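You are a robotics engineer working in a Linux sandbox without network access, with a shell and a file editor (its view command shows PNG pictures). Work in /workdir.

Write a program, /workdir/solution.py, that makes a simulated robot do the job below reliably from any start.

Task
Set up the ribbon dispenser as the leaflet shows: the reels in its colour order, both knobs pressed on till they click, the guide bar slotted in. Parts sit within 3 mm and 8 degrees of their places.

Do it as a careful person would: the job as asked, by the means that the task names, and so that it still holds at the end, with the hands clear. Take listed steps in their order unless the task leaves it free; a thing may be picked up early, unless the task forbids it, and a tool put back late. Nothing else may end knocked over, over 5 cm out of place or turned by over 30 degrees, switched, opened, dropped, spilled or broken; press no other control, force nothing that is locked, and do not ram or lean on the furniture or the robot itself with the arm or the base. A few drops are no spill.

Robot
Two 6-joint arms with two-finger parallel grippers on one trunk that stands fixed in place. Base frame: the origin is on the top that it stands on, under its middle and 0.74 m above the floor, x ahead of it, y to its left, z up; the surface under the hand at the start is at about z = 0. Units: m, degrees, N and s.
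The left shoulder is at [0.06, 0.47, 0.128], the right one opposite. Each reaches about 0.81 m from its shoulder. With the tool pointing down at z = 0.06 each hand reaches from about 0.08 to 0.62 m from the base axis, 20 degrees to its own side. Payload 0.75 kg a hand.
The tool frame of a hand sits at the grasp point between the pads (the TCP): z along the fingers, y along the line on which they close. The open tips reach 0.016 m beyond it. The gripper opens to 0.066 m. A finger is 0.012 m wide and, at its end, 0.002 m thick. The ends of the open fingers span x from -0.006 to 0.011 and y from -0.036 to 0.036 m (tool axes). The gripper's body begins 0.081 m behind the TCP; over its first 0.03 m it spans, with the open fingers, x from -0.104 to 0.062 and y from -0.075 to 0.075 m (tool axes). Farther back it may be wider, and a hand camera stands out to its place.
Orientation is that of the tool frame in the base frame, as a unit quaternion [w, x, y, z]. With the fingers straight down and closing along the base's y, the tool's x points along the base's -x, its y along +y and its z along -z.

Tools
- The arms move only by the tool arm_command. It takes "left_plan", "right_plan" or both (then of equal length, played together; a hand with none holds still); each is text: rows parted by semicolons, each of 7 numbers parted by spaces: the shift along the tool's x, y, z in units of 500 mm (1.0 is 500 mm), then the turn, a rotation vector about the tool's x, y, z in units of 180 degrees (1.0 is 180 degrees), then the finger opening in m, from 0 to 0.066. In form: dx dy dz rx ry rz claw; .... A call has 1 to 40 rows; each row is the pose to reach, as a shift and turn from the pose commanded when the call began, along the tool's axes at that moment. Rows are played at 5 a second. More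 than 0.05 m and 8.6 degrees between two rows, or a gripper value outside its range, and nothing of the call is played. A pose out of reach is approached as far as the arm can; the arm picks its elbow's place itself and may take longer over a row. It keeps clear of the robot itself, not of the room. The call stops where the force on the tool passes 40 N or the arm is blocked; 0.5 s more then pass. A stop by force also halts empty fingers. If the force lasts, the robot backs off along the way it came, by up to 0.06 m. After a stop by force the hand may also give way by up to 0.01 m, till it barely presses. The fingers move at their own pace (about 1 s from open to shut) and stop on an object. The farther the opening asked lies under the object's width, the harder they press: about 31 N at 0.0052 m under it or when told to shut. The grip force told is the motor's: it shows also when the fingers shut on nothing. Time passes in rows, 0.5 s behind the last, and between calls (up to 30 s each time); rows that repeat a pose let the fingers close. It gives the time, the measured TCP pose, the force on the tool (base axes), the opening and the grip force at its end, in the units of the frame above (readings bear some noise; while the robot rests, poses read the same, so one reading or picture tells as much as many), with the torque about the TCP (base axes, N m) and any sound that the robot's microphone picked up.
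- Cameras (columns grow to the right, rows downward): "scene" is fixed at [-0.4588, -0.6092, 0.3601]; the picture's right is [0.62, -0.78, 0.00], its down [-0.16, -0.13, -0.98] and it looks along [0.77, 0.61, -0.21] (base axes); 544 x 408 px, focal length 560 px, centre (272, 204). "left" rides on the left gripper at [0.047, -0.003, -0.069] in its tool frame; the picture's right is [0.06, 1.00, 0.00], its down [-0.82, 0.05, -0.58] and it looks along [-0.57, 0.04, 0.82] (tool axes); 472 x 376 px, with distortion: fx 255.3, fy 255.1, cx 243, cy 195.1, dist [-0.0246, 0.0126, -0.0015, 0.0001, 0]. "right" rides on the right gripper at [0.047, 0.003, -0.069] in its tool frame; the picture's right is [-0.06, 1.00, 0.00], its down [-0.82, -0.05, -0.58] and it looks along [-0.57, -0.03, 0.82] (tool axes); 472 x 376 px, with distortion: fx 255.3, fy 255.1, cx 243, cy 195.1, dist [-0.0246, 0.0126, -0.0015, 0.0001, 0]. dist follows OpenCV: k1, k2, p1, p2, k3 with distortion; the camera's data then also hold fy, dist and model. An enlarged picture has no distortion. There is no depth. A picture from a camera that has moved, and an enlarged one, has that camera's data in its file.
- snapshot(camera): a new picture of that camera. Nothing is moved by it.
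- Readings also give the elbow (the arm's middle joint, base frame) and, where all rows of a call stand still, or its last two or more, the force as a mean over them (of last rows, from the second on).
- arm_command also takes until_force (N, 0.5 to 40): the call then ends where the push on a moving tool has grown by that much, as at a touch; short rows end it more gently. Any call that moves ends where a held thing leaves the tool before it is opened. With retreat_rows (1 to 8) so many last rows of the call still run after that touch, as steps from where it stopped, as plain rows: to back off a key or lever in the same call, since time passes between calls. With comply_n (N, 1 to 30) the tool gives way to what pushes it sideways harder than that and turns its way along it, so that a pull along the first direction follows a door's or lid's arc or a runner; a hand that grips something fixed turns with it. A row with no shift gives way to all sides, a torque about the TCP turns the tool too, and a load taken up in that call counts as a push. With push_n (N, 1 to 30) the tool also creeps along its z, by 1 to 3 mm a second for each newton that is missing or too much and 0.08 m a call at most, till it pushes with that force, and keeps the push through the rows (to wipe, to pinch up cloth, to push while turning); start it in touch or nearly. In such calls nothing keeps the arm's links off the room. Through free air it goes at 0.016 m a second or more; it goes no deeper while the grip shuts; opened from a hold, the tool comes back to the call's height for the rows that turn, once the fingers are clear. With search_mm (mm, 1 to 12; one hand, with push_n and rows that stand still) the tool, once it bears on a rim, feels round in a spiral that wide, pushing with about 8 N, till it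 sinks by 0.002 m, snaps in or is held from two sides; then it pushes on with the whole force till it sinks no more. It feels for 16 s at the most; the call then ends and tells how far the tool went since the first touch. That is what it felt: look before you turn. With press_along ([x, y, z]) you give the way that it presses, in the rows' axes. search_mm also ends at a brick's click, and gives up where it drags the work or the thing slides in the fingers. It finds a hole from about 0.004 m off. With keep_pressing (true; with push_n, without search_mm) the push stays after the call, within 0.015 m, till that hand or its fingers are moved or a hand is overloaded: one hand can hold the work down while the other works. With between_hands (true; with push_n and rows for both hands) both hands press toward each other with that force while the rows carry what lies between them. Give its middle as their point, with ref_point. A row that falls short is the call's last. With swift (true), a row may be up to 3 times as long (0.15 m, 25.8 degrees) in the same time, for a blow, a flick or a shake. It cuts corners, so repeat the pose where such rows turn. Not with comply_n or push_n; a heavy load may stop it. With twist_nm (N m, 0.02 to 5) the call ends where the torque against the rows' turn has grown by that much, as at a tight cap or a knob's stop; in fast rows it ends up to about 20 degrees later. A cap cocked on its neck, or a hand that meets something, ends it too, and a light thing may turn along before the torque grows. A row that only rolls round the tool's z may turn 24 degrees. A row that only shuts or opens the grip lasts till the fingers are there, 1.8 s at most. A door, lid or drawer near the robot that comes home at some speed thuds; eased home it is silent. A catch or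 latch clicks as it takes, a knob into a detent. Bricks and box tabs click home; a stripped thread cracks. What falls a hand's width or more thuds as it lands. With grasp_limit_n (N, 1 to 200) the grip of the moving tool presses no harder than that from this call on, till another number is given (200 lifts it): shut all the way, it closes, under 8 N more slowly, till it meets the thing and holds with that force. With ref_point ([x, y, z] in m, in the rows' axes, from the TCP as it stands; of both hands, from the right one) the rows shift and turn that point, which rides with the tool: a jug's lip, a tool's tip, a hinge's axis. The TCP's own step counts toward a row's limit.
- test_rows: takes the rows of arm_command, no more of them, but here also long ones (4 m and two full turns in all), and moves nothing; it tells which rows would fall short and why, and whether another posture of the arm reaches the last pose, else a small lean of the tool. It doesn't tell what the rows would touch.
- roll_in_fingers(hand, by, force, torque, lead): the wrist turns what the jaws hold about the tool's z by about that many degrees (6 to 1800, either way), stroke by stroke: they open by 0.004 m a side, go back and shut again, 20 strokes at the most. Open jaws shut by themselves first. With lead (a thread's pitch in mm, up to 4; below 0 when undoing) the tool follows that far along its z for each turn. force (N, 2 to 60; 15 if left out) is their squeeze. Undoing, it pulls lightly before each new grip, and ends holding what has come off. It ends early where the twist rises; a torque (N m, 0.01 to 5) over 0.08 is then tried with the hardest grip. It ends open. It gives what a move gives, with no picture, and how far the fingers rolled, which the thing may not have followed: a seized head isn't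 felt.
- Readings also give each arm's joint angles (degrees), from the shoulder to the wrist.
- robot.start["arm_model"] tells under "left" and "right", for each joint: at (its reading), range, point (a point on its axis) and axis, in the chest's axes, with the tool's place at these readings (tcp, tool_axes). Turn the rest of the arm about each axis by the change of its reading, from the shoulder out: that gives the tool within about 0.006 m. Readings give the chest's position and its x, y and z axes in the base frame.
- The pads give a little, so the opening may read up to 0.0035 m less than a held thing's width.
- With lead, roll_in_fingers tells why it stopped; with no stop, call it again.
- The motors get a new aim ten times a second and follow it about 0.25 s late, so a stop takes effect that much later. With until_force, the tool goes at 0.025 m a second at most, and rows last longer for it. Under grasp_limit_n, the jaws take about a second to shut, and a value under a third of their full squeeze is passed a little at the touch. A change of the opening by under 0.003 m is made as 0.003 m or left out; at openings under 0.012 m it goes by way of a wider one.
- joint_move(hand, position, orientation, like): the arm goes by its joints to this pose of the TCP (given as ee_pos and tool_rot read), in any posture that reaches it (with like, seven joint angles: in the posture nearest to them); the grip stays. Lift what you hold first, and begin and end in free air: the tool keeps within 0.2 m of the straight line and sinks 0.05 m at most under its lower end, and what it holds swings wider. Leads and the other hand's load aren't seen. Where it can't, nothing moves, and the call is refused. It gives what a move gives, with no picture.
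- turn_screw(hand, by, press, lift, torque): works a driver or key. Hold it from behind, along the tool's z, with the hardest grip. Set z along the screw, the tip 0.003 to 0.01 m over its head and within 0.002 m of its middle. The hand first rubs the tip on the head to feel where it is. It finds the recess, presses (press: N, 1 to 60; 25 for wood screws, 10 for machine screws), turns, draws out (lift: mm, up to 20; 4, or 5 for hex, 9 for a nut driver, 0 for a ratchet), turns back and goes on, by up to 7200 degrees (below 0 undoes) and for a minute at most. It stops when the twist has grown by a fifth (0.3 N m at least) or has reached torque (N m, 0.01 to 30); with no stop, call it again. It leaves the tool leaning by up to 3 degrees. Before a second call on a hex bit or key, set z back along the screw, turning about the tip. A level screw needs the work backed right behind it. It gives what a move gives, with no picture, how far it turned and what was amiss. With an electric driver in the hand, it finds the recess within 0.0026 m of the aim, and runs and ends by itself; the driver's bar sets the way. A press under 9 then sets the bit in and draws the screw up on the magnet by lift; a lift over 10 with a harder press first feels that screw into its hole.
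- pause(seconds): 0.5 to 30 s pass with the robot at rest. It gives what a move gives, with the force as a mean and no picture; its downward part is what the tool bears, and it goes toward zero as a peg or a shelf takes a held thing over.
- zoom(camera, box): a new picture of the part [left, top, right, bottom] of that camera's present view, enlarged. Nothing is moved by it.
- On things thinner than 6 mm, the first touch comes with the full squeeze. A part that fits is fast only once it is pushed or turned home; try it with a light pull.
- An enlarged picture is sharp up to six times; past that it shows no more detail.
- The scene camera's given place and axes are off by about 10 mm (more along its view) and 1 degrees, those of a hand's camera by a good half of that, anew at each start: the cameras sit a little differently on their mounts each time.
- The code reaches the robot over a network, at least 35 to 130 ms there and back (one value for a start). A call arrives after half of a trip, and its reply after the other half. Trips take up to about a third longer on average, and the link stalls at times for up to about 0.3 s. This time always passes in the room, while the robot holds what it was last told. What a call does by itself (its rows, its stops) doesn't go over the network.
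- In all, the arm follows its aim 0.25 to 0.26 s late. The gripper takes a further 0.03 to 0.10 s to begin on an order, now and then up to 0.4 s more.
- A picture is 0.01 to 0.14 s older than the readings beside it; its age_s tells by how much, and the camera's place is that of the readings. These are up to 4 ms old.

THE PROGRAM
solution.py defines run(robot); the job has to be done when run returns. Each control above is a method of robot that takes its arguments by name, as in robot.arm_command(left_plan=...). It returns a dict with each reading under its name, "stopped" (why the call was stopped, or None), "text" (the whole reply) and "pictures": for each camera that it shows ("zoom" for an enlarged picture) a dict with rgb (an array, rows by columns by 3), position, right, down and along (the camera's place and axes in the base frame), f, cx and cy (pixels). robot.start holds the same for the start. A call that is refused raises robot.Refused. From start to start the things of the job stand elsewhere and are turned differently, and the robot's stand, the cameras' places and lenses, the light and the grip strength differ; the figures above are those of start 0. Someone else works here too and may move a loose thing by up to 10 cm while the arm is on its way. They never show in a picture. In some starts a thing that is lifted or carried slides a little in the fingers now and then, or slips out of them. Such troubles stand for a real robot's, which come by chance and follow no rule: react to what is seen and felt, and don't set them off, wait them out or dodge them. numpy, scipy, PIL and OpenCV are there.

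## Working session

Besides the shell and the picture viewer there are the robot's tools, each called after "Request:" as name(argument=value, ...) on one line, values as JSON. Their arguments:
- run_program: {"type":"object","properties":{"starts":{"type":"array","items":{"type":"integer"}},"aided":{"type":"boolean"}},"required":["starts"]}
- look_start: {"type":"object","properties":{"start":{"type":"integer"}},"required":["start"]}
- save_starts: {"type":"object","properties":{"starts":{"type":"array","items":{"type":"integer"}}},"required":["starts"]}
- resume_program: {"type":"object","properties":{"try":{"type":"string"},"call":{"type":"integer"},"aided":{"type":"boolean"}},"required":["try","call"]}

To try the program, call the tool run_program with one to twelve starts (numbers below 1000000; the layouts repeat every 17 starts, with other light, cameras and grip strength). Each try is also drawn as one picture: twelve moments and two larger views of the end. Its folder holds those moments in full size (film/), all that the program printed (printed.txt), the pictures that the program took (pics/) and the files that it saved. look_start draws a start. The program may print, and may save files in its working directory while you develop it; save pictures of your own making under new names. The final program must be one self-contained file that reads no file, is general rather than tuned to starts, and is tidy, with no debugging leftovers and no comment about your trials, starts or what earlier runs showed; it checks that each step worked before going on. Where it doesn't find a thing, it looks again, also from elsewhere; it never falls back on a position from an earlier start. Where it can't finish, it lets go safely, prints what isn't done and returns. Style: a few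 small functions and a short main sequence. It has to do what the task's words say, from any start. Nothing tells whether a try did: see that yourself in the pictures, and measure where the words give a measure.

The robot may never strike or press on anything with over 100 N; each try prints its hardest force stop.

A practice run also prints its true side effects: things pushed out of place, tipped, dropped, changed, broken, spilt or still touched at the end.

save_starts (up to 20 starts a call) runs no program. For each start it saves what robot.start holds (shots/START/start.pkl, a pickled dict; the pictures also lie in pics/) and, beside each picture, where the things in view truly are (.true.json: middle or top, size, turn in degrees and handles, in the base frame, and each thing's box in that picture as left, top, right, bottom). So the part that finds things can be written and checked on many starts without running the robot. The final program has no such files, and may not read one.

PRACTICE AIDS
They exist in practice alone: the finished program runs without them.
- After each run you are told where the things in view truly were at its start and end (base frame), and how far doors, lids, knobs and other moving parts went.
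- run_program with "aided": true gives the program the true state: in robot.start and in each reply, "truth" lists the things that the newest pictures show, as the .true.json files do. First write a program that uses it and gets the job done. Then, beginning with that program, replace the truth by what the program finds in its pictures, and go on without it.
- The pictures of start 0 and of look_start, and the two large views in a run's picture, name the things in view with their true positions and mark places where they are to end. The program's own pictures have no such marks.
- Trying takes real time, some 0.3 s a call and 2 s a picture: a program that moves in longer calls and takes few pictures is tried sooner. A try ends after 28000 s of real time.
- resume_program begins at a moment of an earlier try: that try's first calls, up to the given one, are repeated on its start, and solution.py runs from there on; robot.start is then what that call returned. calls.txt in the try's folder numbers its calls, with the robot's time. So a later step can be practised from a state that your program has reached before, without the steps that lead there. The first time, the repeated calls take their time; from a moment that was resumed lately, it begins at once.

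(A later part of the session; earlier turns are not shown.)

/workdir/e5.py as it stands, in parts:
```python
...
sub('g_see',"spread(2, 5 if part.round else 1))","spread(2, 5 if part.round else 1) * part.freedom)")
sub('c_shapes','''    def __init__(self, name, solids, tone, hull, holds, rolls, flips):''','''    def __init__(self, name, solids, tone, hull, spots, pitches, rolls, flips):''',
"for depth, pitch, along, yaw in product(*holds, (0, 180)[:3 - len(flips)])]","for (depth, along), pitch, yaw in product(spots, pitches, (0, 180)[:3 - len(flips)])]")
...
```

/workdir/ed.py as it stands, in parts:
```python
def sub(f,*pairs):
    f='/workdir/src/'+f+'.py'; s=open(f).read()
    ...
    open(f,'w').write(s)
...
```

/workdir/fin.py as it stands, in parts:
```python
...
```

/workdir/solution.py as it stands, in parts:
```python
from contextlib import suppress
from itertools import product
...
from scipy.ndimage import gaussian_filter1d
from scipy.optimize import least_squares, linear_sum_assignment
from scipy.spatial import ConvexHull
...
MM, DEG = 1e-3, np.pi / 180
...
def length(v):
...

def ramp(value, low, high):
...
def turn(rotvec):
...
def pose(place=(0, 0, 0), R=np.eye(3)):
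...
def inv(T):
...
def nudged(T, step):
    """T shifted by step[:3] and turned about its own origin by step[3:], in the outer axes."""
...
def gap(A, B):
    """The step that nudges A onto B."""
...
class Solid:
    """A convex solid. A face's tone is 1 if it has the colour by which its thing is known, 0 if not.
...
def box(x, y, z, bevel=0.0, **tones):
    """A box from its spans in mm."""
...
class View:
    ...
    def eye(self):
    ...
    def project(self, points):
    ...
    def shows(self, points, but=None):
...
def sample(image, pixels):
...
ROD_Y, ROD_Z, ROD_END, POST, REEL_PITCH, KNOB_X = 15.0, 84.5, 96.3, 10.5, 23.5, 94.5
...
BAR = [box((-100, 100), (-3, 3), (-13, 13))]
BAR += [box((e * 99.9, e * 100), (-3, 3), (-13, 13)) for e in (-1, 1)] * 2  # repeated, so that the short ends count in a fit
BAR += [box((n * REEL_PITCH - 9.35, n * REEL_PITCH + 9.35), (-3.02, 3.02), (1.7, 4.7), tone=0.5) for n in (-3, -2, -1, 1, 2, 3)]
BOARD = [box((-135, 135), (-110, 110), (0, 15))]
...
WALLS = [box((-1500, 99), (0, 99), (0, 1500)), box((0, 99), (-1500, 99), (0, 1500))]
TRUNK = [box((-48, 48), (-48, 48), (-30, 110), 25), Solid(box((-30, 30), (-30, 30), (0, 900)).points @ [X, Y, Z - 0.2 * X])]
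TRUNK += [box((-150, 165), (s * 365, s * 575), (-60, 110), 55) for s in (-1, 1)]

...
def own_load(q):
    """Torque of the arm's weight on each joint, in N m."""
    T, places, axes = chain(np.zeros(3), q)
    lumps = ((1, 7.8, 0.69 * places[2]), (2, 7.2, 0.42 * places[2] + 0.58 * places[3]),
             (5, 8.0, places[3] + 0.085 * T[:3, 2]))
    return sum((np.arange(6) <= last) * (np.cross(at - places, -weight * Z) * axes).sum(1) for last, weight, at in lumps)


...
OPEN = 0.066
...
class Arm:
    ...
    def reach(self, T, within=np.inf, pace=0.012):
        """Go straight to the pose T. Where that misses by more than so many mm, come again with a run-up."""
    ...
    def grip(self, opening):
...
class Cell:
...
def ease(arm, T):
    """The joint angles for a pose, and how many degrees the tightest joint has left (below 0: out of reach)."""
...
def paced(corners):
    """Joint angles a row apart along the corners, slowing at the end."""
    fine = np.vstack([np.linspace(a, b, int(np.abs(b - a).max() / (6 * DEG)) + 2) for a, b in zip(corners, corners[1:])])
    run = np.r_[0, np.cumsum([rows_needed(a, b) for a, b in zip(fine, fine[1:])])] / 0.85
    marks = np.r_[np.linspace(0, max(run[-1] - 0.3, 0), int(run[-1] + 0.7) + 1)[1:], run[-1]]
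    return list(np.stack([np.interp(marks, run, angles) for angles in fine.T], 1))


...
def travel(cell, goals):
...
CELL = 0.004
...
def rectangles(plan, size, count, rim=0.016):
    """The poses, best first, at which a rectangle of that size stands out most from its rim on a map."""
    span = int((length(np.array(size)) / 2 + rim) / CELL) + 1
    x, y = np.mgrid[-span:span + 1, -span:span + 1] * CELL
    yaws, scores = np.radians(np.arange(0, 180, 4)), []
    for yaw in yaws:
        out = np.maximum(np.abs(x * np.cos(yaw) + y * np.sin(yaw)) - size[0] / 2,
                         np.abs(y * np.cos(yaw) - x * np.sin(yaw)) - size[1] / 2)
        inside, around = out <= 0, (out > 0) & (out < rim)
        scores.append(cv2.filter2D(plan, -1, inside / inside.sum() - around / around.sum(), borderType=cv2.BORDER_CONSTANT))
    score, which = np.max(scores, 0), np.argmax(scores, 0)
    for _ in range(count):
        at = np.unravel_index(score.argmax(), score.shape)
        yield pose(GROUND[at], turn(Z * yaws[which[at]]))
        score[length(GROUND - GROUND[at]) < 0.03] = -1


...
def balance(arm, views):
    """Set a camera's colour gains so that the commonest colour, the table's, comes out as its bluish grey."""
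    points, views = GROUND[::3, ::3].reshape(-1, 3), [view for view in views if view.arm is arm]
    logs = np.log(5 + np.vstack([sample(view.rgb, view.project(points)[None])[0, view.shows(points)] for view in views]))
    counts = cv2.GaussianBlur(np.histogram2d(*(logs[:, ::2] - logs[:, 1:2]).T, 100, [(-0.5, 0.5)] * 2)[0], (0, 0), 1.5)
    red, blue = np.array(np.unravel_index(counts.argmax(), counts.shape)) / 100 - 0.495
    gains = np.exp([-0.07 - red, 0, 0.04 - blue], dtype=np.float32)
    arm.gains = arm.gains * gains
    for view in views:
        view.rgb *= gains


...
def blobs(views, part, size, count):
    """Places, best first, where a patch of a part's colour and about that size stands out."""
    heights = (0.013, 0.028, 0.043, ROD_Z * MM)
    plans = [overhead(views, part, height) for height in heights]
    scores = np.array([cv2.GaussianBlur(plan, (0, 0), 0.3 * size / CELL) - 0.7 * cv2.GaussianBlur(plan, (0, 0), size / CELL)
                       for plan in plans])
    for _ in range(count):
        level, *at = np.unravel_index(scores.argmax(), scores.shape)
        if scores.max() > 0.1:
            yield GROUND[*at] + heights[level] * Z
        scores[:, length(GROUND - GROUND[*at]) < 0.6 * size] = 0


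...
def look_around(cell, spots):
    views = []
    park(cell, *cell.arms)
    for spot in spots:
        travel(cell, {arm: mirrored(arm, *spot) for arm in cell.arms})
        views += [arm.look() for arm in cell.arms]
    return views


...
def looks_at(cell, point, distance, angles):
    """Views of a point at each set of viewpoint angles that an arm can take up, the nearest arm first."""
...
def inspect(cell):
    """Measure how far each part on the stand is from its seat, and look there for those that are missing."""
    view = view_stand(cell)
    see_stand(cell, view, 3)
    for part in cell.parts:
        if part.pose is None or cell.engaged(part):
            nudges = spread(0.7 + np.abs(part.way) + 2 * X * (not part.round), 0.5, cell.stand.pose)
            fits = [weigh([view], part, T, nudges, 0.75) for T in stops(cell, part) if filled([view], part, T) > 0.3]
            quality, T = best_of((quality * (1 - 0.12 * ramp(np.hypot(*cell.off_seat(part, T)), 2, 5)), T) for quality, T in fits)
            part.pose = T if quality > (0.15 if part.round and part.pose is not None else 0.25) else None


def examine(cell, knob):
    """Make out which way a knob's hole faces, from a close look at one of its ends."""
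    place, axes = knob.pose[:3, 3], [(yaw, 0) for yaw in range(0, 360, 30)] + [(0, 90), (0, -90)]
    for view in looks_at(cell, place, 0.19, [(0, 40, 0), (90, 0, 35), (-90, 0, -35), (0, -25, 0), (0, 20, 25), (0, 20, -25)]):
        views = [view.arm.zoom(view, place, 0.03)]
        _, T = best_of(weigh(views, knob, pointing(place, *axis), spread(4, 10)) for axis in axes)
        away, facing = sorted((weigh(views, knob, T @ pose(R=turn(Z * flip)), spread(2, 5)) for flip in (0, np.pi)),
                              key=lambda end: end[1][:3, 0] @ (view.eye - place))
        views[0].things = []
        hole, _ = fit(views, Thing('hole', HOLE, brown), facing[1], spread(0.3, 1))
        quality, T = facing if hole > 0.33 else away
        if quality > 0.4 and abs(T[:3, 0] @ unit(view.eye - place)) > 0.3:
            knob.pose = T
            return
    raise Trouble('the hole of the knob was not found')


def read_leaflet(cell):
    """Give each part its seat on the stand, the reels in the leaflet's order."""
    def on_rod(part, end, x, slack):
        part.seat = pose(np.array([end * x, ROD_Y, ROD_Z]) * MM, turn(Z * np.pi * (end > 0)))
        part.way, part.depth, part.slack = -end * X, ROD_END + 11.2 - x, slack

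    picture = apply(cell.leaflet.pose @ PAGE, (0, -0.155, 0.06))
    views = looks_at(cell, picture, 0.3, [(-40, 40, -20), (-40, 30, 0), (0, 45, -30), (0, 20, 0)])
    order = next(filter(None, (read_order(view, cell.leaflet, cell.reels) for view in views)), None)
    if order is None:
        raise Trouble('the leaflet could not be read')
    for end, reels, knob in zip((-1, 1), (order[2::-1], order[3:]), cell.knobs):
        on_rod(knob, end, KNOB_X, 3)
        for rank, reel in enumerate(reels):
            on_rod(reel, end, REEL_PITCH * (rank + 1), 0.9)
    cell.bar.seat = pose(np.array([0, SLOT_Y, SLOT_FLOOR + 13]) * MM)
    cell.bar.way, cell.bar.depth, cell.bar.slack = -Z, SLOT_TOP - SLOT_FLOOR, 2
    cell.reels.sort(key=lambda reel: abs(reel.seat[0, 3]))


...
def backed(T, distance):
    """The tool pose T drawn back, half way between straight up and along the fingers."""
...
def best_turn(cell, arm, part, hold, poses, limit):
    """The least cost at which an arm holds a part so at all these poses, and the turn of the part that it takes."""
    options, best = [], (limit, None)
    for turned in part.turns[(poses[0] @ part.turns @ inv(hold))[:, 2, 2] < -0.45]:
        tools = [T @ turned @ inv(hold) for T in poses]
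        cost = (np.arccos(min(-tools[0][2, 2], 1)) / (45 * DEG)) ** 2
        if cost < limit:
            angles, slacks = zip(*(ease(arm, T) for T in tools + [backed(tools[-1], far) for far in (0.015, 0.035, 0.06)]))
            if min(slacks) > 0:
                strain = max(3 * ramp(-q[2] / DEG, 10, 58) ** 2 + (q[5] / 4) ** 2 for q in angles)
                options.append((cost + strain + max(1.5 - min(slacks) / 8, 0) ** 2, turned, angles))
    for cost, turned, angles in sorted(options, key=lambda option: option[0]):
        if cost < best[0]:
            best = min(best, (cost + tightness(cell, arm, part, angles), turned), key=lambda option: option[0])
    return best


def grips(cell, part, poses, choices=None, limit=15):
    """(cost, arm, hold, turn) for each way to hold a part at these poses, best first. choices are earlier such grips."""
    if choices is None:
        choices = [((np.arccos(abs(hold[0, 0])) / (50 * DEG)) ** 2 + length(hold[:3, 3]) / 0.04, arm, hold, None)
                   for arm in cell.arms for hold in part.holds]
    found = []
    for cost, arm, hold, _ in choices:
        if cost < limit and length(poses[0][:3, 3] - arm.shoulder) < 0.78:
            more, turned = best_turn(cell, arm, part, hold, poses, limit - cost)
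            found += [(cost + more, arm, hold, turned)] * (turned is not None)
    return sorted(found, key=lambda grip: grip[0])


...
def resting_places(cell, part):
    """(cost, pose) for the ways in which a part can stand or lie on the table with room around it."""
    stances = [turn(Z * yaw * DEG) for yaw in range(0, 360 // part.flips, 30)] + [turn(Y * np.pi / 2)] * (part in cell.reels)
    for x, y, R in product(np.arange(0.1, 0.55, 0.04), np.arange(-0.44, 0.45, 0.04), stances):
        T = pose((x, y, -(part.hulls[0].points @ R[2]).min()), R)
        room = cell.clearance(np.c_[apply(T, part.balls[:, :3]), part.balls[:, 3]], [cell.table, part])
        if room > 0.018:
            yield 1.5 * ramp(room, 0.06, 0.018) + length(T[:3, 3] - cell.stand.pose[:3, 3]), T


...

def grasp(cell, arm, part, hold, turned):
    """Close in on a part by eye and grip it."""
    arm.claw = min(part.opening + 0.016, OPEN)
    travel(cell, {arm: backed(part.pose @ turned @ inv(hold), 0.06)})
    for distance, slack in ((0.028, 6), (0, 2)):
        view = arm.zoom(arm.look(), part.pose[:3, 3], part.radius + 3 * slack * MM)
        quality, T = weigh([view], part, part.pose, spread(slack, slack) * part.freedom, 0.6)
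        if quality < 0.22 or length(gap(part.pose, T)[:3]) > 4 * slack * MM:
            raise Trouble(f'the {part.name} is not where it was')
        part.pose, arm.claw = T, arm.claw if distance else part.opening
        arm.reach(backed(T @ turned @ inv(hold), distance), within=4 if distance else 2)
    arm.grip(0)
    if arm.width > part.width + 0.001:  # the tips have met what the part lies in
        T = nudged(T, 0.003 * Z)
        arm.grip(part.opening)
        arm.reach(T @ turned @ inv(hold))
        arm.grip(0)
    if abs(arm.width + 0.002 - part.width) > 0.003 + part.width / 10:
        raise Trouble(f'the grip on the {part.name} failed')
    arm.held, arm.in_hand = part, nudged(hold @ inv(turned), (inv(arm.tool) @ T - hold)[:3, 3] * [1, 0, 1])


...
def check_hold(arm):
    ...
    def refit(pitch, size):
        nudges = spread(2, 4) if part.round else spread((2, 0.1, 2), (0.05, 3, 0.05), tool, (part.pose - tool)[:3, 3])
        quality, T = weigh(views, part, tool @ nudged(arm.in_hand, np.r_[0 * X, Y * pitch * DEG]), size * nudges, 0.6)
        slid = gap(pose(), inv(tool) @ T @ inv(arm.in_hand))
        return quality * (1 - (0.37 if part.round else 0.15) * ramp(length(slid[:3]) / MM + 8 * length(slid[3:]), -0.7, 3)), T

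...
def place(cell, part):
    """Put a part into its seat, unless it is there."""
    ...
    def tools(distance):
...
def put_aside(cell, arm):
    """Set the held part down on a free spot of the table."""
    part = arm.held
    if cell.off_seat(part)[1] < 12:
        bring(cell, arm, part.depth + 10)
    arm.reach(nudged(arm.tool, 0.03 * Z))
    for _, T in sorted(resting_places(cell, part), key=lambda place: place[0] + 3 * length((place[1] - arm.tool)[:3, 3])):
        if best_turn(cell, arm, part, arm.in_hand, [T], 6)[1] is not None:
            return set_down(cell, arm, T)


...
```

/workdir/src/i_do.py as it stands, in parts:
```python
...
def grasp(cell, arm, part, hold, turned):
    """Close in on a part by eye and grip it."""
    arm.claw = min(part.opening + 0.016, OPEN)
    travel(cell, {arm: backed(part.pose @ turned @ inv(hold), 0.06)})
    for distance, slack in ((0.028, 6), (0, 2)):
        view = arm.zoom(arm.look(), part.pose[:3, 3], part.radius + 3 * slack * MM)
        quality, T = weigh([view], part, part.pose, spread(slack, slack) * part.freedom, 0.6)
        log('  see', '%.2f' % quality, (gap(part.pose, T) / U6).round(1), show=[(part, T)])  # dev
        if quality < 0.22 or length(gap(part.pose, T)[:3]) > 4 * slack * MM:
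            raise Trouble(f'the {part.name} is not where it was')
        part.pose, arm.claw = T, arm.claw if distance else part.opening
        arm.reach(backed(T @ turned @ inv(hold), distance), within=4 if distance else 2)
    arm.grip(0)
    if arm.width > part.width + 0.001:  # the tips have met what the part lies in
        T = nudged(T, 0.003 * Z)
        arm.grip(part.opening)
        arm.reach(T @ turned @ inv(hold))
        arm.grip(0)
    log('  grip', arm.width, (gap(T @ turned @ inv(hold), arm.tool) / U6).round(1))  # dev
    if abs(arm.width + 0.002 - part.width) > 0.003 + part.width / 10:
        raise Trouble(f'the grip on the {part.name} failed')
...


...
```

```bash
cd /workdir && cat ed.py && cat > e7.py <<'EOF'
from ed import *
sub('a_geom','from contextlib import suppress','''"""Set up the ribbon dispenser: the reels in the leaflet's order, then both knobs till they click, then the guide bar.

Things are found by laying the edges of their shapes on the pictures of the hand cameras. Views of the stand also tell
the errors of the arms' readings. Each part is gripped and lined up by eye, and measured in its seat once it is let go.
Lengths are in m and angles in radians, unless mm or degrees are named. The main sequence is at the end.
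"""
from contextlib import suppress''',', linear_sum_assignment','')
sub('c_shapes',
'''BAR += [box((e * 99.9, e * 100), (-3, 3), (-13, 13)) for e in (-1, 1)] * 2  # repeated, so that the short ends count in a fit
BAR += [box((n * REEL_PITCH - 9.35, n * REEL_PITCH + 9.35), (-3.02, 3.02), (1.7, 4.7), tone=0.5) for n in (-3, -2, -1, 1, 2, 3)]''',
'''BAR += [box((e * 99.9, e * 100), (-3, 3), (-13, 13)) for e in (-1, 1)] * 2  # so that the short ends count in a fit
BAR += [box((n * REEL_PITCH - 9.35, n * REEL_PITCH + 9.35), (-3.02, 3.02), (1.7, 4.7), tone=0.5)
        for n in (-3, -2, -1, 1, 2, 3)]''',
'''25), Solid(box((-30, 30)''','''25),
         Solid(box((-30, 30)''')
sub('d_kin','''    return sum((np.arange(6) <= last) * (np.cross(at - places, -weight * Z) * axes).sum(1) for last, weight, at in lumps)''',
'''    return sum((np.arange(6) <= last) * (np.cross(at - places, -weight * Z) * axes).sum(1)
               for last, weight, at in lumps)''')
sub('f_cell','''/ (6 * DEG)) + 2) for a, b in zip(corners, corners[1:])])''','''/ (6 * DEG)) + 2)
                      for a, b in zip(corners, corners[1:])])''')
sub('g_see','''        scores.append(cv2.filter2D(plan, -1, inside / inside.sum() - around / around.sum(), borderType=cv2.BORDER_CONSTANT))''',
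'''        kernel = inside / inside.sum() - around / around.sum()
        scores.append(cv2.filter2D(plan, -1, kernel, borderType=cv2.BORDER_CONSTANT))''',
'''    logs = np.log(5 + np.vstack([sample(view.rgb, view.project(points)[None])[0, view.shows(points)] for view in views]))
''','''    colours = [sample(view.rgb, view.project(points)[None])[0, view.shows(points)] for view in views]
    logs = np.log(5 + np.vstack(colours))
''',
'''0.3 * size / CELL) - 0.7 * cv2.GaussianBlur(plan, (0, 0), size / CELL)
                       for plan in plans])''','''0.3 * size / CELL)
                       - 0.7 * cv2.GaussianBlur(plan, (0, 0), size / CELL) for plan in plans])''',
'''    views = []
    for view in looks_at(cell, part.pose[:3, 3], 0.27, [(0, 15, 0), (-60, 0, -20), (60, 0, 20), (0, 40, 0), (0, -20, 0)]):''',
'''    views, angles = [], [(0, 15, 0), (-60, 0, -20), (60, 0, 20), (0, 40, 0), (0, -20, 0)]
    for view in looks_at(cell, part.pose[:3, 3], 0.27, angles):''',
'''2, 5)), T) for quality, T in fits)''','''2, 5)), T)
                                 for quality, T in fits)''',
'''    for view in looks_at(cell, place, 0.19, [(0, 40, 0), (90, 0, 35), (-90, 0, -35), (0, -25, 0), (0, 20, 25), (0, 20, -25)]):''',
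'''    angles = [(0, 40, 0), (90, 0, 35), (-90, 0, -35), (0, -25, 0), (0, 20, 25), (0, 20, -25)]
    for view in looks_at(cell, place, 0.19, angles):''',
'''            on_rod(reel, end, REEL_PITCH * (rank + 1), 0.9)''',
'''            on_rod(reel, end, (REEL_PITCH + 0.15) * (rank + 1), 0.9)  # a hair outward, as later parts push inward''')
sub('h_plan','''            angles, slacks = zip(*(ease(arm, T) for T in tools + [backed(tools[-1], far) for far in (0.015, 0.035, 0.06)]))''',
'''            tools += [backed(tools[-1], far) for far in (0.015, 0.035, 0.06)]
            angles, slacks = zip(*(ease(arm, T) for T in tools))''',
'''at these poses, best first. choices are earlier such grips."""''','''at these poses, best first. choices are earlier grips."""''',
'''30)] + [turn(Y * np.pi / 2)] * (part in cell.reels)''','''30)]
    stances += [turn(Y * np.pi / 2)] * (part in cell.reels)''')
sub('i_do','''        return quality * (1 - (0.37 if part.round else 0.15) * ramp(length(slid[:3]) / MM + 8 * length(slid[3:]), -0.7, 3)), T''',
'''        doubt = (0.37 if part.round else 0.15) * ramp(length(slid[:3]) / MM + 8 * length(slid[3:]), -0.7, 3)
        return quality * (1 - doubt), T''',
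'''def grasp(cell, arm, part, hold, turned):
    """Close in on a part by eye and grip it."""
    arm.claw = min(part.opening + 0.016, OPEN)
    travel(cell, {arm: backed(part.pose @ turned @ inv(hold), 0.06)})''',
'''def close_in(cell, arm, part, tool):
    """Bring the open fingers around a part by eye. tool is their pose in the part's frame."""
    arm.claw = min(part.opening + 0.016, OPEN)
    travel(cell, {arm: backed(part.pose @ tool, 0.06)})''',
'''        arm.reach(backed(T @ turned @ inv(hold), distance), within=4 if distance else 2)
    arm.grip(0)
''','''        arm.reach(backed(T @ tool, distance), within=4 if distance else 2)


def grasp(cell, arm, part, hold, turned):
    close_in(cell, arm, part, turned @ inv(hold))
    arm.grip(0)
''',
'''        T = nudged(T, 0.003 * Z)
''','''        part.pose = nudged(part.pose, 0.003 * Z)
''','''        arm.reach(T @ turned @ inv(hold))
''','''        arm.reach(part.pose @ turned @ inv(hold))
''','''(gap(T @ turned @ inv(hold), arm.tool)''','''(gap(part.pose @ turned @ inv(hold), arm.tool)''',
'''(inv(arm.tool) @ T - hold)[:3, 3]''','''(inv(arm.tool) @ part.pose - hold)[:3, 3]''')
sub('j_main','''    for _, T in sorted(resting_places(cell, part), key=lambda place: place[0] + 3 * length((place[1] - arm.tool)[:3, 3])):''',
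'''    places = resting_places(cell, part)
    for _, T in sorted(places, key=lambda place: place[0] + 3 * length((place[1] - arm.tool)[:3, 3])):''')
EOF
python3 e7.py && python3 fin.py && grep -n "log(\|save(\|Rec\|open(" solution.py | grep -v "np.log" | head; tail -32 solution.py; cp -r src old/src_025
```

```text
def sub(f,*pairs):
    f='/workdir/src/'+f+'.py'; s=open(f).read()
    for a,b in zip(pairs[::2],pairs[1::2]):
        assert s.count(a)==1,(f,s.count(a),a[:70]); s=s.replace(a,b)
    open(f,'w').write(s)
def cut(f,start,end,new):
    f='/workdir/src/'+f+'.py'; s=open(f).read(); assert s.count(start)==1,(f,s.count(start),start); a=s.index(start); b=s.index(end,a+1) if end else len(s)
    open(f,'w').write(s[:a]+new+s[b:])
1559 lines; unused: [] undefined: set()
    share_knobs(cell)
    for knob in cell.knobs:
        place(cell, knob)
    if not clicked(cell):
        press_knobs(cell)
    place(cell, cell.bar)


def undone(cell):
    return [f'the {part.name} is not in its place' for part in cell.parts if not cell.seated(part, 1.5)] \
        + ['the knobs have not both clicked'] * (not clicked(cell))


def run(robot):
    cell = Cell(robot)
    for _ in range(12):
        try:
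            free_hands(cell)
            if cell.bar.seat is None:
                get_bearings(cell)
                read_leaflet(cell)
            else:
                look_again(cell, SURVEY + SECOND_SURVEY * any(part.pose is None for part in cell.parts))
            assemble(cell)
            faults = undone(cell)
        except (Trouble, robot.Refused) as trouble:
            faults = [str(trouble), *undone(cell)]
        if not faults:
            break
        print('Trying again:', faults[0])
    free_hands(cell)
    print('Not done: ' + '; '.join(faults) if faults else 'The dispenser is set up.')
```

Request:
run_program(starts=[107,108,109,110,111,112,113,114,115,116], aided=false)

```text
start 107: the program ran to its end; ended at 563 s after 453 calls; force stops 0; side effects: none; picture: runs/025_start107/film.png
truly, at the start (base frame, m): dispenser stand middle [0.253, -0.005, 0.051], turned 26.0 degrees; ribbon reel middle [0.383, 0.297, 0.044], turned 27.0 degrees; ribbon reel middle [0.4, -0.284, 0.042], turned -1.0 degrees; ribbon reel middle [0.295, 0.395, 0.042], turned -124.0 degrees; ribbon reel middle [0.349, -0.401, 0.042], turned 88.0 degrees; ribbon reel middle [0.418, 0.224, 0.042], turned 159.0 degrees; ribbon reel middle [0.317, -0.314, 0.042], turned -178.0 degrees; guide bar middle [0.227, -0.288, 0.028], turned -92.0 degrees; end knob middle [0.307, 0.23, 0.029], turned -5.0 degrees; end knob middle [0.284, -0.22, 0.029], turned 178.0 degrees; ribbon dispenser leaflet middle [0.58, 0.0, 0.133], turned -90.0 degrees; reel and bar board middle [0.307, -0.291, 0.013], turned -92.0 degrees; reel board middle [0.337, 0.297, 0.01], turned -95.0 degrees
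truly, at the end (base frame, m): dispenser stand middle [0.252, -0.006, 0.051], turned 26.0 degrees; ribbon reel middle [0.183, -0.023, 0.083], turned -154.0 degrees; ribbon reel middle [0.204, -0.013, 0.083], turned -154.0 degrees; ribbon reel middle [0.224, -0.003, 0.083], turned 26.0 degrees; ribbon reel middle [0.266, 0.018, 0.083], turned 26.0 degrees; ribbon reel middle [0.287, 0.029, 0.083], turned -154.0 degrees; ribbon reel middle [0.307, 0.039, 0.083], turned -154.0 degrees; guide bar middle [0.272, -0.045, 0.045], turned -154.0 degrees; end knob middle [0.33, 0.05, 0.084], turned 116.0 degrees; end knob middle [0.161, -0.034, 0.084], turned 116.0 degrees; reel and bar board middle [0.307, -0.291, 0.013], turned -92.0 degrees; reel board middle [0.337, 0.297, 0.01], turned -95.0 degrees
The dispenser is set up.

start 108: the program ran to its end; ended at 581 s after 474 calls; force stops 0; side effects: none; picture: runs/025_start108/film.png
truly, at the start (base frame, m): dispenser stand middle [0.303, 0.016, 0.051], turned 167.0 degrees; ribbon reel middle [0.325, 0.481, 0.042], turned -130.0 degrees; ribbon reel middle [0.472, -0.28, 0.042], turned -9.0 degrees; ribbon reel middle [0.332, 0.247, 0.042], turned -84.0 degrees; ribbon reel middle [0.356, -0.234, 0.042], turned 102.0 degrees; ribbon reel middle [0.427, 0.409, 0.042], turned -175.0 degrees; ribbon reel middle [0.367, -0.319, 0.042], turned 136.0 degrees; guide bar middle [0.298, -0.27, 0.028], turned -82.0 degrees; end knob middle [0.331, 0.286, 0.029], turned 4.0 degrees; end knob middle [0.344, -0.194, 0.029], turned -173.0 degrees; reel and bar board middle [0.378, -0.26, 0.013], turned -82.0 degrees; ribbon dispenser leaflet middle [0.621, 0.02, 0.133], turned -90.0 degrees;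 reel board middle [0.351, 0.357, 0.01], turned -87.0 degrees
truly, at the end (base frame, m): dispenser stand middle [0.303, 0.016, 0.051], turned 166.0 degrees; ribbon reel middle [0.368, -0.016, 0.083], turned 166.0 degrees; ribbon reel middle [0.344, -0.01, 0.083], turned -14.0 degrees; ribbon reel middle [0.323, -0.004, 0.083], turned -14.0 degrees; ribbon reel middle [0.278, 0.007, 0.083], turned -14.0 degrees; ribbon reel middle [0.255, 0.013, 0.083], turned -14.0 degrees; ribbon reel middle [0.231, 0.019, 0.083], turned -14.0 degrees; guide bar middle [0.314, 0.058, 0.045], turned -14.0 degrees; end knob middle [0.208, 0.024, 0.084], turned -104.0 degrees; end knob middle [0.391, -0.021, 0.084], turned 76.0 degrees; reel board middle [0.351, 0.357, 0.01], turned -87.0 degrees; reel and bar board middle [0.377, -0.26, 0.013], turned -82.0 degrees
The dispenser is set up.

start 109: the program ran to its end; ended at 673 s after 578 calls; force stops 0; side effects: none; picture: runs/025_start109/film.png
truly, at the start (base frame, m): dispenser stand middle [0.282, 0.036, 0.051], turned 30.0 degrees; ribbon reel middle [0.44, 0.429, 0.042], turned -130.0 degrees; ribbon reel middle [0.293, -0.336, 0.042], turned 134.0 degrees; ribbon reel middle [0.39, 0.215, 0.042], turned 177.0 degrees; ribbon reel middle [0.378, -0.508, 0.027], turned -12.0 degrees; ribbon reel middle [0.406, 0.331, 0.042], turned -65.0 degrees; ribbon reel middle [0.37, -0.145, 0.042], turned -90.0 degrees; guide bar middle [0.245, -0.22, 0.028], turned -90.0 degrees; end knob middle [0.284, 0.284, 0.029], turned -9.0 degrees; end knob middle [0.301, -0.15, 0.029], turned 180.0 degrees; reel and bar board middle [0.325, -0.22, 0.013], turned -90.0 degrees; ribbon dispenser leaflet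 middle [0.57, 0.046, 0.133], turned -92.0 degrees; reel board middle [0.319, 0.349, 0.01], turned -99.0 degrees
truly, at the end (base frame, m): dispenser stand middle [0.282, 0.037, 0.051], turned 31.0 degrees; ribbon reel middle [0.214, 0.014, 0.083], turned 31.0 degrees; ribbon reel middle [0.233, 0.026, 0.083], turned -149.0 degrees; ribbon reel middle [0.253, 0.038, 0.083], turned 31.0 degrees; ribbon reel middle [0.295, 0.062, 0.083], turned 31.0 degrees; ribbon reel middle [0.314, 0.073, 0.083], turned 31.0 degrees; ribbon reel middle [0.334, 0.085, 0.083], turned -149.0 degrees; guide bar middle [0.304, -0.001, 0.045], turned -149.0 degrees; end knob middle [0.355, 0.098, 0.084], turned -59.0 degrees; end knob middle [0.193, 0.002, 0.084], turned 120.0 degrees; reel board middle [0.317, 0.349, 0.01], turned -100.0 degrees; reel and bar board middle [0.322, -0.22, 0.013], turned -89.0 degrees
The dispenser is set up.

start 110: the program ran to its end; ended at 588 s after 484 calls; force stops 0; side effects: none; picture: runs/025_start110/film.png
truly, at the start (base frame, m): dispenser stand middle [0.28, 0.051, 0.051], turned -95.0 degrees; ribbon reel middle [0.344, 0.483, 0.042], turned 132.0 degrees; ribbon reel middle [0.259, -0.223, 0.042], turned 66.0 degrees; ribbon reel middle [0.383, 0.395, 0.042], turned 168.0 degrees; ribbon reel middle [0.432, -0.305, 0.011], turned 2.0 degrees; ribbon reel middle [0.262, 0.478, 0.042], turned -56.0 degrees; ribbon reel middle [0.541, -0.255, 0.027], turned 95.0 degrees; guide bar middle [0.2, -0.229, 0.028], turned -94.0 degrees; end knob middle [0.24, 0.295, 0.029], turned -9.0 degrees; end knob middle [0.26, -0.163, 0.029], turned 176.0 degrees; reel and bar board middle [0.28, -0.234, 0.013],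 turned -94.0 degrees; reel board middle [0.276, 0.359, 0.01], turned -100.0 degrees; ribbon dispenser leaflet middle [0.525, 0.065, 0.133], turned -90.0 degrees
truly, at the end (base frame, m): dispenser stand middle [0.281, 0.047, 0.051], turned -94.0 degrees; ribbon reel middle [0.302, 0.117, 0.083], turned 86.0 degrees; ribbon reel middle [0.3, 0.092, 0.083], turned -94.0 degrees; ribbon reel middle [0.298, 0.068, 0.083], turned 86.0 degrees; ribbon reel middle [0.295, 0.023, 0.083], turned 86.0 degrees; ribbon reel middle [0.293, -0.001, 0.083], turned -94.0 degrees; ribbon reel middle [0.291, -0.025, 0.083], turned 86.0 degrees; guide bar middle [0.238, 0.05, 0.045], turned -94.0 degrees; end knob middle [0.303, 0.14, 0.084], turned -4.0 degrees; end knob middle [0.289, -0.048, 0.084], turned 176.0 degrees; reel board middle [0.276, 0.359, 0.01], turned -100.0 degrees; reel and bar board middle [0.278, -0.234, 0.013], turned -93.0 degrees; ribbon dispenser leaflet middle [0.525, 0.065, 0.133], turned -90.0 degrees
The dispenser is set up.

start 111: the program ran to its end; ended at 720 s after 566 calls; force stops 0; side effects: none; picture: runs/025_start111/film.png
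truly, at the start (base frame, m): dispenser stand middle [0.333, 0.063, 0.051], turned -52.0 degrees; ribbon reel middle [0.423, 0.491, 0.042], turned 111.0 degrees; ribbon reel middle [0.444, -0.314, 0.042], turned -18.0 degrees; ribbon reel middle [0.478, 0.282, 0.042], turned 3.0 degrees; ribbon reel middle [0.336, -0.342, 0.042], turned 177.0 degrees; ribbon reel middle [0.46, 0.361, 0.042], turned -164.0 degrees; ribbon reel middle [0.455, -0.144, 0.042], turned 126.0 degrees; guide bar middle [0.269, -0.234, 0.028], turned -99.0 degrees; end knob middle [0.338, 0.305, 0.029], turned 11.0 degrees; end knob middle [0.335, -0.174, 0.029], turned 171.0 degrees; reel and bar board middle [0.348, -0.246, 0.013], turned -99.0 degrees; ribbon dispenser leaflet middle [0.622, 0.066, 0.133], turned -90.0 degrees; reel board middle [0.349, 0.378, 0.01], turned -79.0 degrees
truly, at the end (base frame, m): dispenser stand middle [0.334, 0.063, 0.051], turned -52.0 degrees; ribbon reel middle [0.303, 0.128, 0.083], turned 128.0 degrees; ribbon reel middle [0.317, 0.109, 0.083], turned 128.0 degrees; ribbon reel middle [0.331, 0.092, 0.083], turned -52.0 degrees; ribbon reel middle [0.36, 0.055, 0.083], turned -52.0 degrees; ribbon reel middle [0.376, 0.036, 0.083], turned 128.0 degrees; ribbon reel middle [0.39, 0.017, 0.083], turned -52.0 degrees; guide bar middle [0.3, 0.036, 0.045], turned -52.0 degrees; end knob middle [0.288, 0.147, 0.084], turned 38.0 degrees; end knob middle [0.405, -0.001, 0.084], turned 38.0 degrees; reel board middle [0.348, 0.378, 0.01], turned -79.0 degrees; reel and bar board middle [0.348, -0.246, 0.013], turned -99.0 degrees
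Trying again: the guide bar is not where it was
The dispenser is set up.

start 112: the program ran to its end; ended at 880 s after 695 calls; force stops 1, the hardest at 46 N; side effects: none; picture: runs/025_start112/film.png
truly, at the start (base frame, m): dispenser stand middle [0.277, 0.101, 0.051], turned 9.0 degrees; ribbon reel middle [0.296, 0.43, 0.042], turned 32.0 degrees; ribbon reel middle [0.313, -0.252, 0.042], turned 169.0 degrees; ribbon reel middle [0.397, 0.193, 0.023], turned -159.0 degrees; ribbon reel middle [0.413, -0.156, 0.042], turned -37.0 degrees; ribbon reel middle [0.395, 0.53, 0.011], turned -76.0 degrees; ribbon reel middle [0.438, -0.302, 0.042], turned -58.0 degrees; guide bar middle [0.238, -0.203, 0.028], turned -80.0 degrees; end knob middle [0.304, 0.28, 0.029], turned 5.0 degrees; end knob middle [0.281, -0.126, 0.029], turned -170.0 degrees; reel and bar board middle [0.317, -0.19, 0.013], turned -80.0 degrees; ribbon dispenser leaflet middle [0.566, 0.038, 0.133], turned -89.0 degrees; reel board middle [0.322, 0.351, 0.01], turned -85.0 degrees
truly, at the end (base frame, m): dispenser stand middle [0.183, 0.218, 0.062], turned -5.0 degrees; ribbon reel middle [0.109, 0.239, 0.087], turned -5.0 degrees; ribbon reel middle [0.136, 0.237, 0.09], turned -4.0 degrees; ribbon reel middle [0.159, 0.235, 0.092], turned -5.0 degrees; ribbon reel middle [0.203, 0.231, 0.097], turned 175.0 degrees; ribbon reel middle [0.225, 0.229, 0.098], turned 175.0 degrees; ribbon reel middle [0.247, 0.227, 0.101], turned -5.0 degrees; guide bar middle [0.238, -0.203, 0.028], turned -80.0 degrees; end knob middle [0.303, 0.282, 0.029], turned 5.0 degrees; end knob middle [0.281, -0.126, 0.029], turned -170.0 degrees; reel board middle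 [0.322, 0.353, 0.01], turned -85.0 degrees; reel and bar board middle [0.317, -0.19, 0.013], turned -80.0 degrees
Trying again: the yellow reel has not been found
Trying again: the yellow reel does not sit in the fingers
Trying again: the stand is not where it was
Trying again: the stand is not where it was
Trying again: the stand is not where it was
Trying again: the stand is not where it was
Trying again: the stand is not where it was
Trying again: the stand is not where it was
Trying again: the stand is not where it was
Trying again: the stand is not where it was
Trying again: the stand is not where it was
Trying again: the stand is not where it was
Not done: the stand is not where it was; the yellow reel is not in its place; the knob is not in its place; the knob is not in its place; the guide bar is not in its place; the knobs have not both clicked

start 113: the program ran to its end; ended at 649 s after 474 calls; force stops 0; side effects: none; picture: runs/025_start113/film.png
truly, at the start (base frame, m): dispenser stand middle [0.289, 0.059, 0.051], turned 47.0 degrees; ribbon reel middle [0.356, 0.443, 0.042], turned 46.0 degrees; ribbon reel middle [0.515, -0.35, 0.011], turned -88.0 degrees; ribbon reel middle [0.442, 0.49, 0.042], turned 148.0 degrees; ribbon reel middle [0.659, -0.213, 0.027], turned -87.0 degrees; ribbon reel middle [0.51, 0.205, 0.011], turned 138.0 degrees; ribbon reel middle [0.357, -0.321, 0.042], turned 145.0 degrees; guide bar middle [0.293, -0.254, 0.028], turned -92.0 degrees; end knob middle [0.333, 0.3, 0.029], turned 1.0 degrees; end knob middle [0.35, -0.186, 0.029], turned 178.0 degrees; reel and bar board middle [0.372, -0.257, 0.013], turned -92.0 degrees; ribbon dispenser leaflet middle [0.633, 0.086, 0.133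], turned -90.0 degrees; reel board middle [0.357, 0.37, 0.01], turned -90.0 degrees
truly, at the end (base frame, m): dispenser stand middle [0.288, 0.06, 0.051], turned 47.0 degrees; ribbon reel middle [0.229, 0.018, 0.083], turned -133.0 degrees; ribbon reel middle [0.245, 0.036, 0.083], turned -133.0 degrees; ribbon reel middle [0.262, 0.053, 0.083], turned 47.0 degrees; ribbon reel middle [0.293, 0.087, 0.083], turned -133.0 degrees; ribbon reel middle [0.309, 0.104, 0.083], turned 47.0 degrees; ribbon reel middle [0.325, 0.121, 0.083], turned -133.0 degrees; guide bar middle [0.321, 0.03, 0.045], turned -133.0 degrees; end knob middle [0.342, 0.139, 0.084], turned 137.0 degrees; end knob middle [0.213, 0.001, 0.084], turned -43.0 degrees; reel board middle [0.357, 0.37, 0.01], turned -90.0 degrees; reel and bar board middle [0.372, -0.257, 0.013], turned -92.0 degrees
The dispenser is set up.

start 114: the program ran to its end; ended at 814 s after 670 calls; force stops 0; side effects: none; picture: runs/025_start114/film.png
truly, at the start (base frame, m): dispenser stand middle [0.225, 0.028, 0.051], turned 47.0 degrees; ribbon reel middle [0.416, 0.237, 0.024], turned 149.0 degrees; ribbon reel middle [0.37, -0.266, 0.042], turned -99.0 degrees; ribbon reel middle [0.384, 0.372, 0.041], turned -22.0 degrees; ribbon reel middle [0.367, -0.377, 0.042], turned -42.0 degrees; ribbon reel middle [0.246, 0.436, 0.042], turned -46.0 degrees; ribbon reel middle [0.268, -0.159, 0.042], turned 62.0 degrees; guide bar middle [0.198, -0.287, 0.028], turned -87.0 degrees; end knob middle [0.256, 0.242, 0.029], turned 1.0 degrees; end knob middle [0.25, -0.216, 0.029], turned -178.0 degrees; ribbon dispenser leaflet middle [0.525, 0.015, 0.133], turned -90.0 degrees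; reel and bar board middle [0.278, -0.284, 0.013], turned -87.0 degrees; reel board middle [0.28, 0.312, 0.01], turned -89.0 degrees
truly, at the end (base frame, m): dispenser stand middle [0.225, 0.032, 0.051], turned 46.0 degrees; ribbon reel middle [0.165, -0.007, 0.083], turned 46.0 degrees; ribbon reel middle [0.181, 0.009, 0.083], turned -134.0 degrees; ribbon reel middle [0.199, 0.027, 0.083], turned -134.0 degrees; ribbon reel middle [0.232, 0.06, 0.083], turned 45.0 degrees; ribbon reel middle [0.247, 0.076, 0.083], turned 45.0 degrees; ribbon reel middle [0.264, 0.094, 0.083], turned 45.0 degrees; guide bar middle [0.257, 0.002, 0.045], turned -135.0 degrees; end knob middle [0.281, 0.11, 0.084], turned 136.0 degrees; end knob middle [0.148, -0.025, 0.084], turned 135.0 degrees; reel and bar board middle [0.276, -0.284, 0.013], turned -88.0 degrees; reel board middle [0.28, 0.312, 0.01], turned -89.0 degrees
Trying again: stopped in row 6 (right hand): the held thing left the tool; the commanded pose is now the measured one
The dispenser is set up.

start 115: the program ran to its end; ended at 576 s after 492 calls; force stops 0; side effects: none; picture: runs/025_start115/film.png
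truly, at the start (base frame, m): dispenser stand middle [0.315, 0.015, 0.051], turned -90.0 degrees; ribbon reel middle [0.571, 0.372, 0.027], turned -84.0 degrees; ribbon reel middle [0.411, -0.2, 0.042], turned 171.0 degrees; ribbon reel middle [0.41, 0.218, 0.042], turned -65.0 degrees; ribbon reel middle [0.376, -0.356, 0.042], turned -150.0 degrees; ribbon reel middle [0.406, 0.441, 0.042], turned -12.0 degrees; ribbon reel middle [0.326, -0.116, 0.024], turned -90.0 degrees; guide bar middle [0.232, -0.257, 0.028], turned -105.0 degrees; end knob middle [0.283, 0.254, 0.029], turned 3.0 degrees; end knob middle [0.303, -0.204, 0.029], turned 165.0 degrees; reel and bar board middle [0.309, -0.277, 0.013], turned -105.0 degrees; ribbon dispenser leaflet middle [0.576, -0.02, 0.133], turned -91.0 degrees; reel board middle [0.304, 0.324, 0.01], turned -88.0 degrees
truly, at the end (base frame, m): dispenser stand middle [0.315, 0.015, 0.051], turned -90.0 degrees; ribbon reel middle [0.33, 0.086, 0.083], turned -90.0 degrees; ribbon reel middle [0.33, 0.062, 0.083], turned -90.0 degrees; ribbon reel middle [0.33, 0.04, 0.083], turned -90.0 degrees; ribbon reel middle [0.33, -0.007, 0.083], turned -90.0 degrees; ribbon reel middle [0.331, -0.032, 0.083], turned -90.0 degrees; ribbon reel middle [0.331, -0.055, 0.083], turned -90.0 degrees; guide bar middle [0.272, 0.016, 0.045], turned -90.0 degrees; end knob middle [0.33, 0.11, 0.084], turned -180.0 degrees; end knob middle [0.331, -0.079, 0.084], turned 180.0 degrees; reel and bar board middle [0.309, -0.277, 0.013], turned -104.0 degrees; reel board middle [0.304, 0.324, 0.01], turned -88.0 degrees
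The dispenser is set up.

start 116: the program ran to its end; ended at 575 s after 485 calls; force stops 0; side effects: none; picture: runs/025_start116/film.png
truly, at the start (base frame, m): dispenser stand middle [0.219, 0.066, 0.051], turned -69.0 degrees; ribbon reel middle [0.428, 0.478, 0.011], turned -40.0 degrees; ribbon reel middle [0.357, -0.354, 0.042], turned 100.0 degrees; ribbon reel middle [0.229, 0.468, 0.042], turned 152.0 degrees; ribbon reel middle [0.506, -0.29, 0.027], turned 92.0 degrees; ribbon reel middle [0.239, 0.241, 0.042], turned 97.0 degrees; ribbon reel middle [0.357, -0.123, 0.042], turned 23.0 degrees; guide bar middle [0.181, -0.239, 0.028], turned -92.0 degrees; end knob middle [0.243, 0.287, 0.029], turned -2.0 degrees; end knob middle [0.239, -0.172, 0.029], turned 177.0 degrees; ribbon dispenser leaflet middle [0.512, 0.13, 0.133], turned -87.0 degrees; reel and bar board middle [0.261, -0.243, 0.013], turned -92.0 degrees; reel board middle [0.271, 0.355, 0.01], turned -92.0 degrees
truly, at the end (base frame, m): dispenser stand middle [0.219, 0.067, 0.051], turned -69.0 degrees; ribbon reel middle [0.208, 0.138, 0.083], turned 111.0 degrees; ribbon reel middle [0.217, 0.115, 0.083], turned 111.0 degrees; ribbon reel middle [0.225, 0.094, 0.083], turned 111.0 degrees; ribbon reel middle [0.241, 0.051, 0.083], turned 111.0 degrees; ribbon reel middle [0.25, 0.029, 0.083], turned 111.0 degrees; ribbon reel middle [0.258, 0.007, 0.083], turned -69.0 degrees; guide bar middle [0.178, 0.052, 0.045], turned -69.0 degrees; end knob middle [0.2, 0.16, 0.084], turned 21.0 degrees; end knob middle [0.267, -0.016, 0.084], turned -160.0 degrees; reel board middle [0.271, 0.355, 0.01], turned -92.0 degrees; reel and bar board middle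 [0.261, -0.243, 0.013], turned -93.0 degrees; ribbon dispenser leaflet middle [0.512, 0.13, 0.133], turned -87.0 degrees
The dispenser is set up.
```

```bash
cd /workdir
cat > chk.py <<'EOF'
"""stdin lines: start sx sy yaw, then x y (mm) of 6 reels, bar, 2 knobs"""
import sys,numpy as np
for l in sys.stdin:
    v=np.array(l.split(),float); a=np.radians(v[3]); R=np.array([[np.cos(a),-np.sin(a)],[np.sin(a),np.cos(a)]])
    p=(v[4:].reshape(-1,2)-v[1:3])@R; p[7:]=p[7:][np.argsort(p[7:,0])]
    e=p-np.c_[[-70.5,-47,-23.5,23.5,47,70.5,0,-94.5,94.5],[15]*6+[-44,15,15]]
    print(int(v[0]),e[:,0].round(1),'worst %.1f'%np.linalg.norm(e,axis=1).max())
EOF
python3 chk.py <<'EOF'
107 252 -6 26 183 -23 204 -13 224 -3 266 18 287 29 307 39 272 -45 330 50 161 -34
108 303 16 166 368 -16 344 -10 323 -4 278 7 255 13 231 19 314 58 208 24 391 -21
109 282 37 31 214 14 233 26 253 38 295 62 314 73 334 85 304 -1 355 98 193 2
110 281 47 -94 302 117 300 92 298 68 295 23 293 -1 291 -25 238 50 303 140 289 -48
111 334 63 -52 303 128 317 109 331 92 360 55 376 36 390 17 300 36 288 147 405 -1
113 288 60 47 229 18 245 36 262 53 293 87 309 104 325 121 321 30 342 139 213 1
114 225 32 46 165 -7 181 9 199 27 232 60 247 76 264 94 257 2 281 110 148 -25
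115 315 15 -90 330 86 330 62 330 40 330 -7 331 -32 331 -55 272 16 330 110 331 -79
116 219 67 -69 208 138 217 115 225 94 241 51 250 29 258 7 178 52 200 160 267 -16
EOF
ls runs/025_start112 ; ls runs/025_start112/pics | wc -l; head -3 runs/025_start112/calls.txt | cut -c1-200; grep -n "joint_move\|stop" runs/025_start112/calls.txt | cut -c1-150 | head -20
```

```text
107 [ 1.   0.8 -0.4 -0.4 -0.2 -1.3  0.9  0.4  0.2] worst 1.9
108 [-0.3  0.9 -0.7 -1.4 -1.2  0.1 -0.5  0.2 -0.4] worst 1.4
109 [ 0.4 -0.7 -0.8  0.5 -1.  -1.2 -0.7  0.2 -0.5] worst 1.4
110 [-0.8  0.8  1.4 -0.5  0.   0.6  0.   0.2 -0.3] worst 1.5
111 [ 0.2  0.3 -1.2 -1.2  0.1  0.2  0.3 -0.  -0.4] worst 1.6
113 [-0.5  0.1  0.6 -0.3 -0.5 -0.7  0.6  0.2  0.1] worst 1.0
114 [ 0.8 -0.1  1.8  1.5 -0.1  1.2  0.6  0.   0.5] worst 1.9
115 [-0.5  0.  -1.5 -1.5  0.  -0.5 -1.  -0.5 -0.5] worst 1.5
116 [ 0.3  1.5  0.4 -0.7 -0.4 -0.5 -0.7  0.9  0.2] worst 1.5
calls.txt
film
film.png
pics
printed.txt
solution.py
654
1 1.9 s arm_command
2 2.8 s arm_command
3 3.6 s joint_move
3:3 3.6 s joint_move
5:5 6.8 s joint_move
390:390 526.9 s joint_move
391:391 527.7 s joint_move
442:442 598.0 s joint_move
449:449 605.5 s joint_move
451:451 608.6 s joint_move
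474:474 634.9 s joint_move
477:477 641.2 s joint_move
500:500 667.3 s joint_move
503:503 673.6 s joint_move
525:525 696.6 s joint_move
526:526 697.5 s joint_move
549:549 722.5 s joint_move
550:550 723.3 s joint_move
573:573 748.3 s joint_move
574:574 749.1 s joint_move
597:597 774.1 s joint_move
598:598 774.9 s joint_move
621:621 799.9 s joint_move
```

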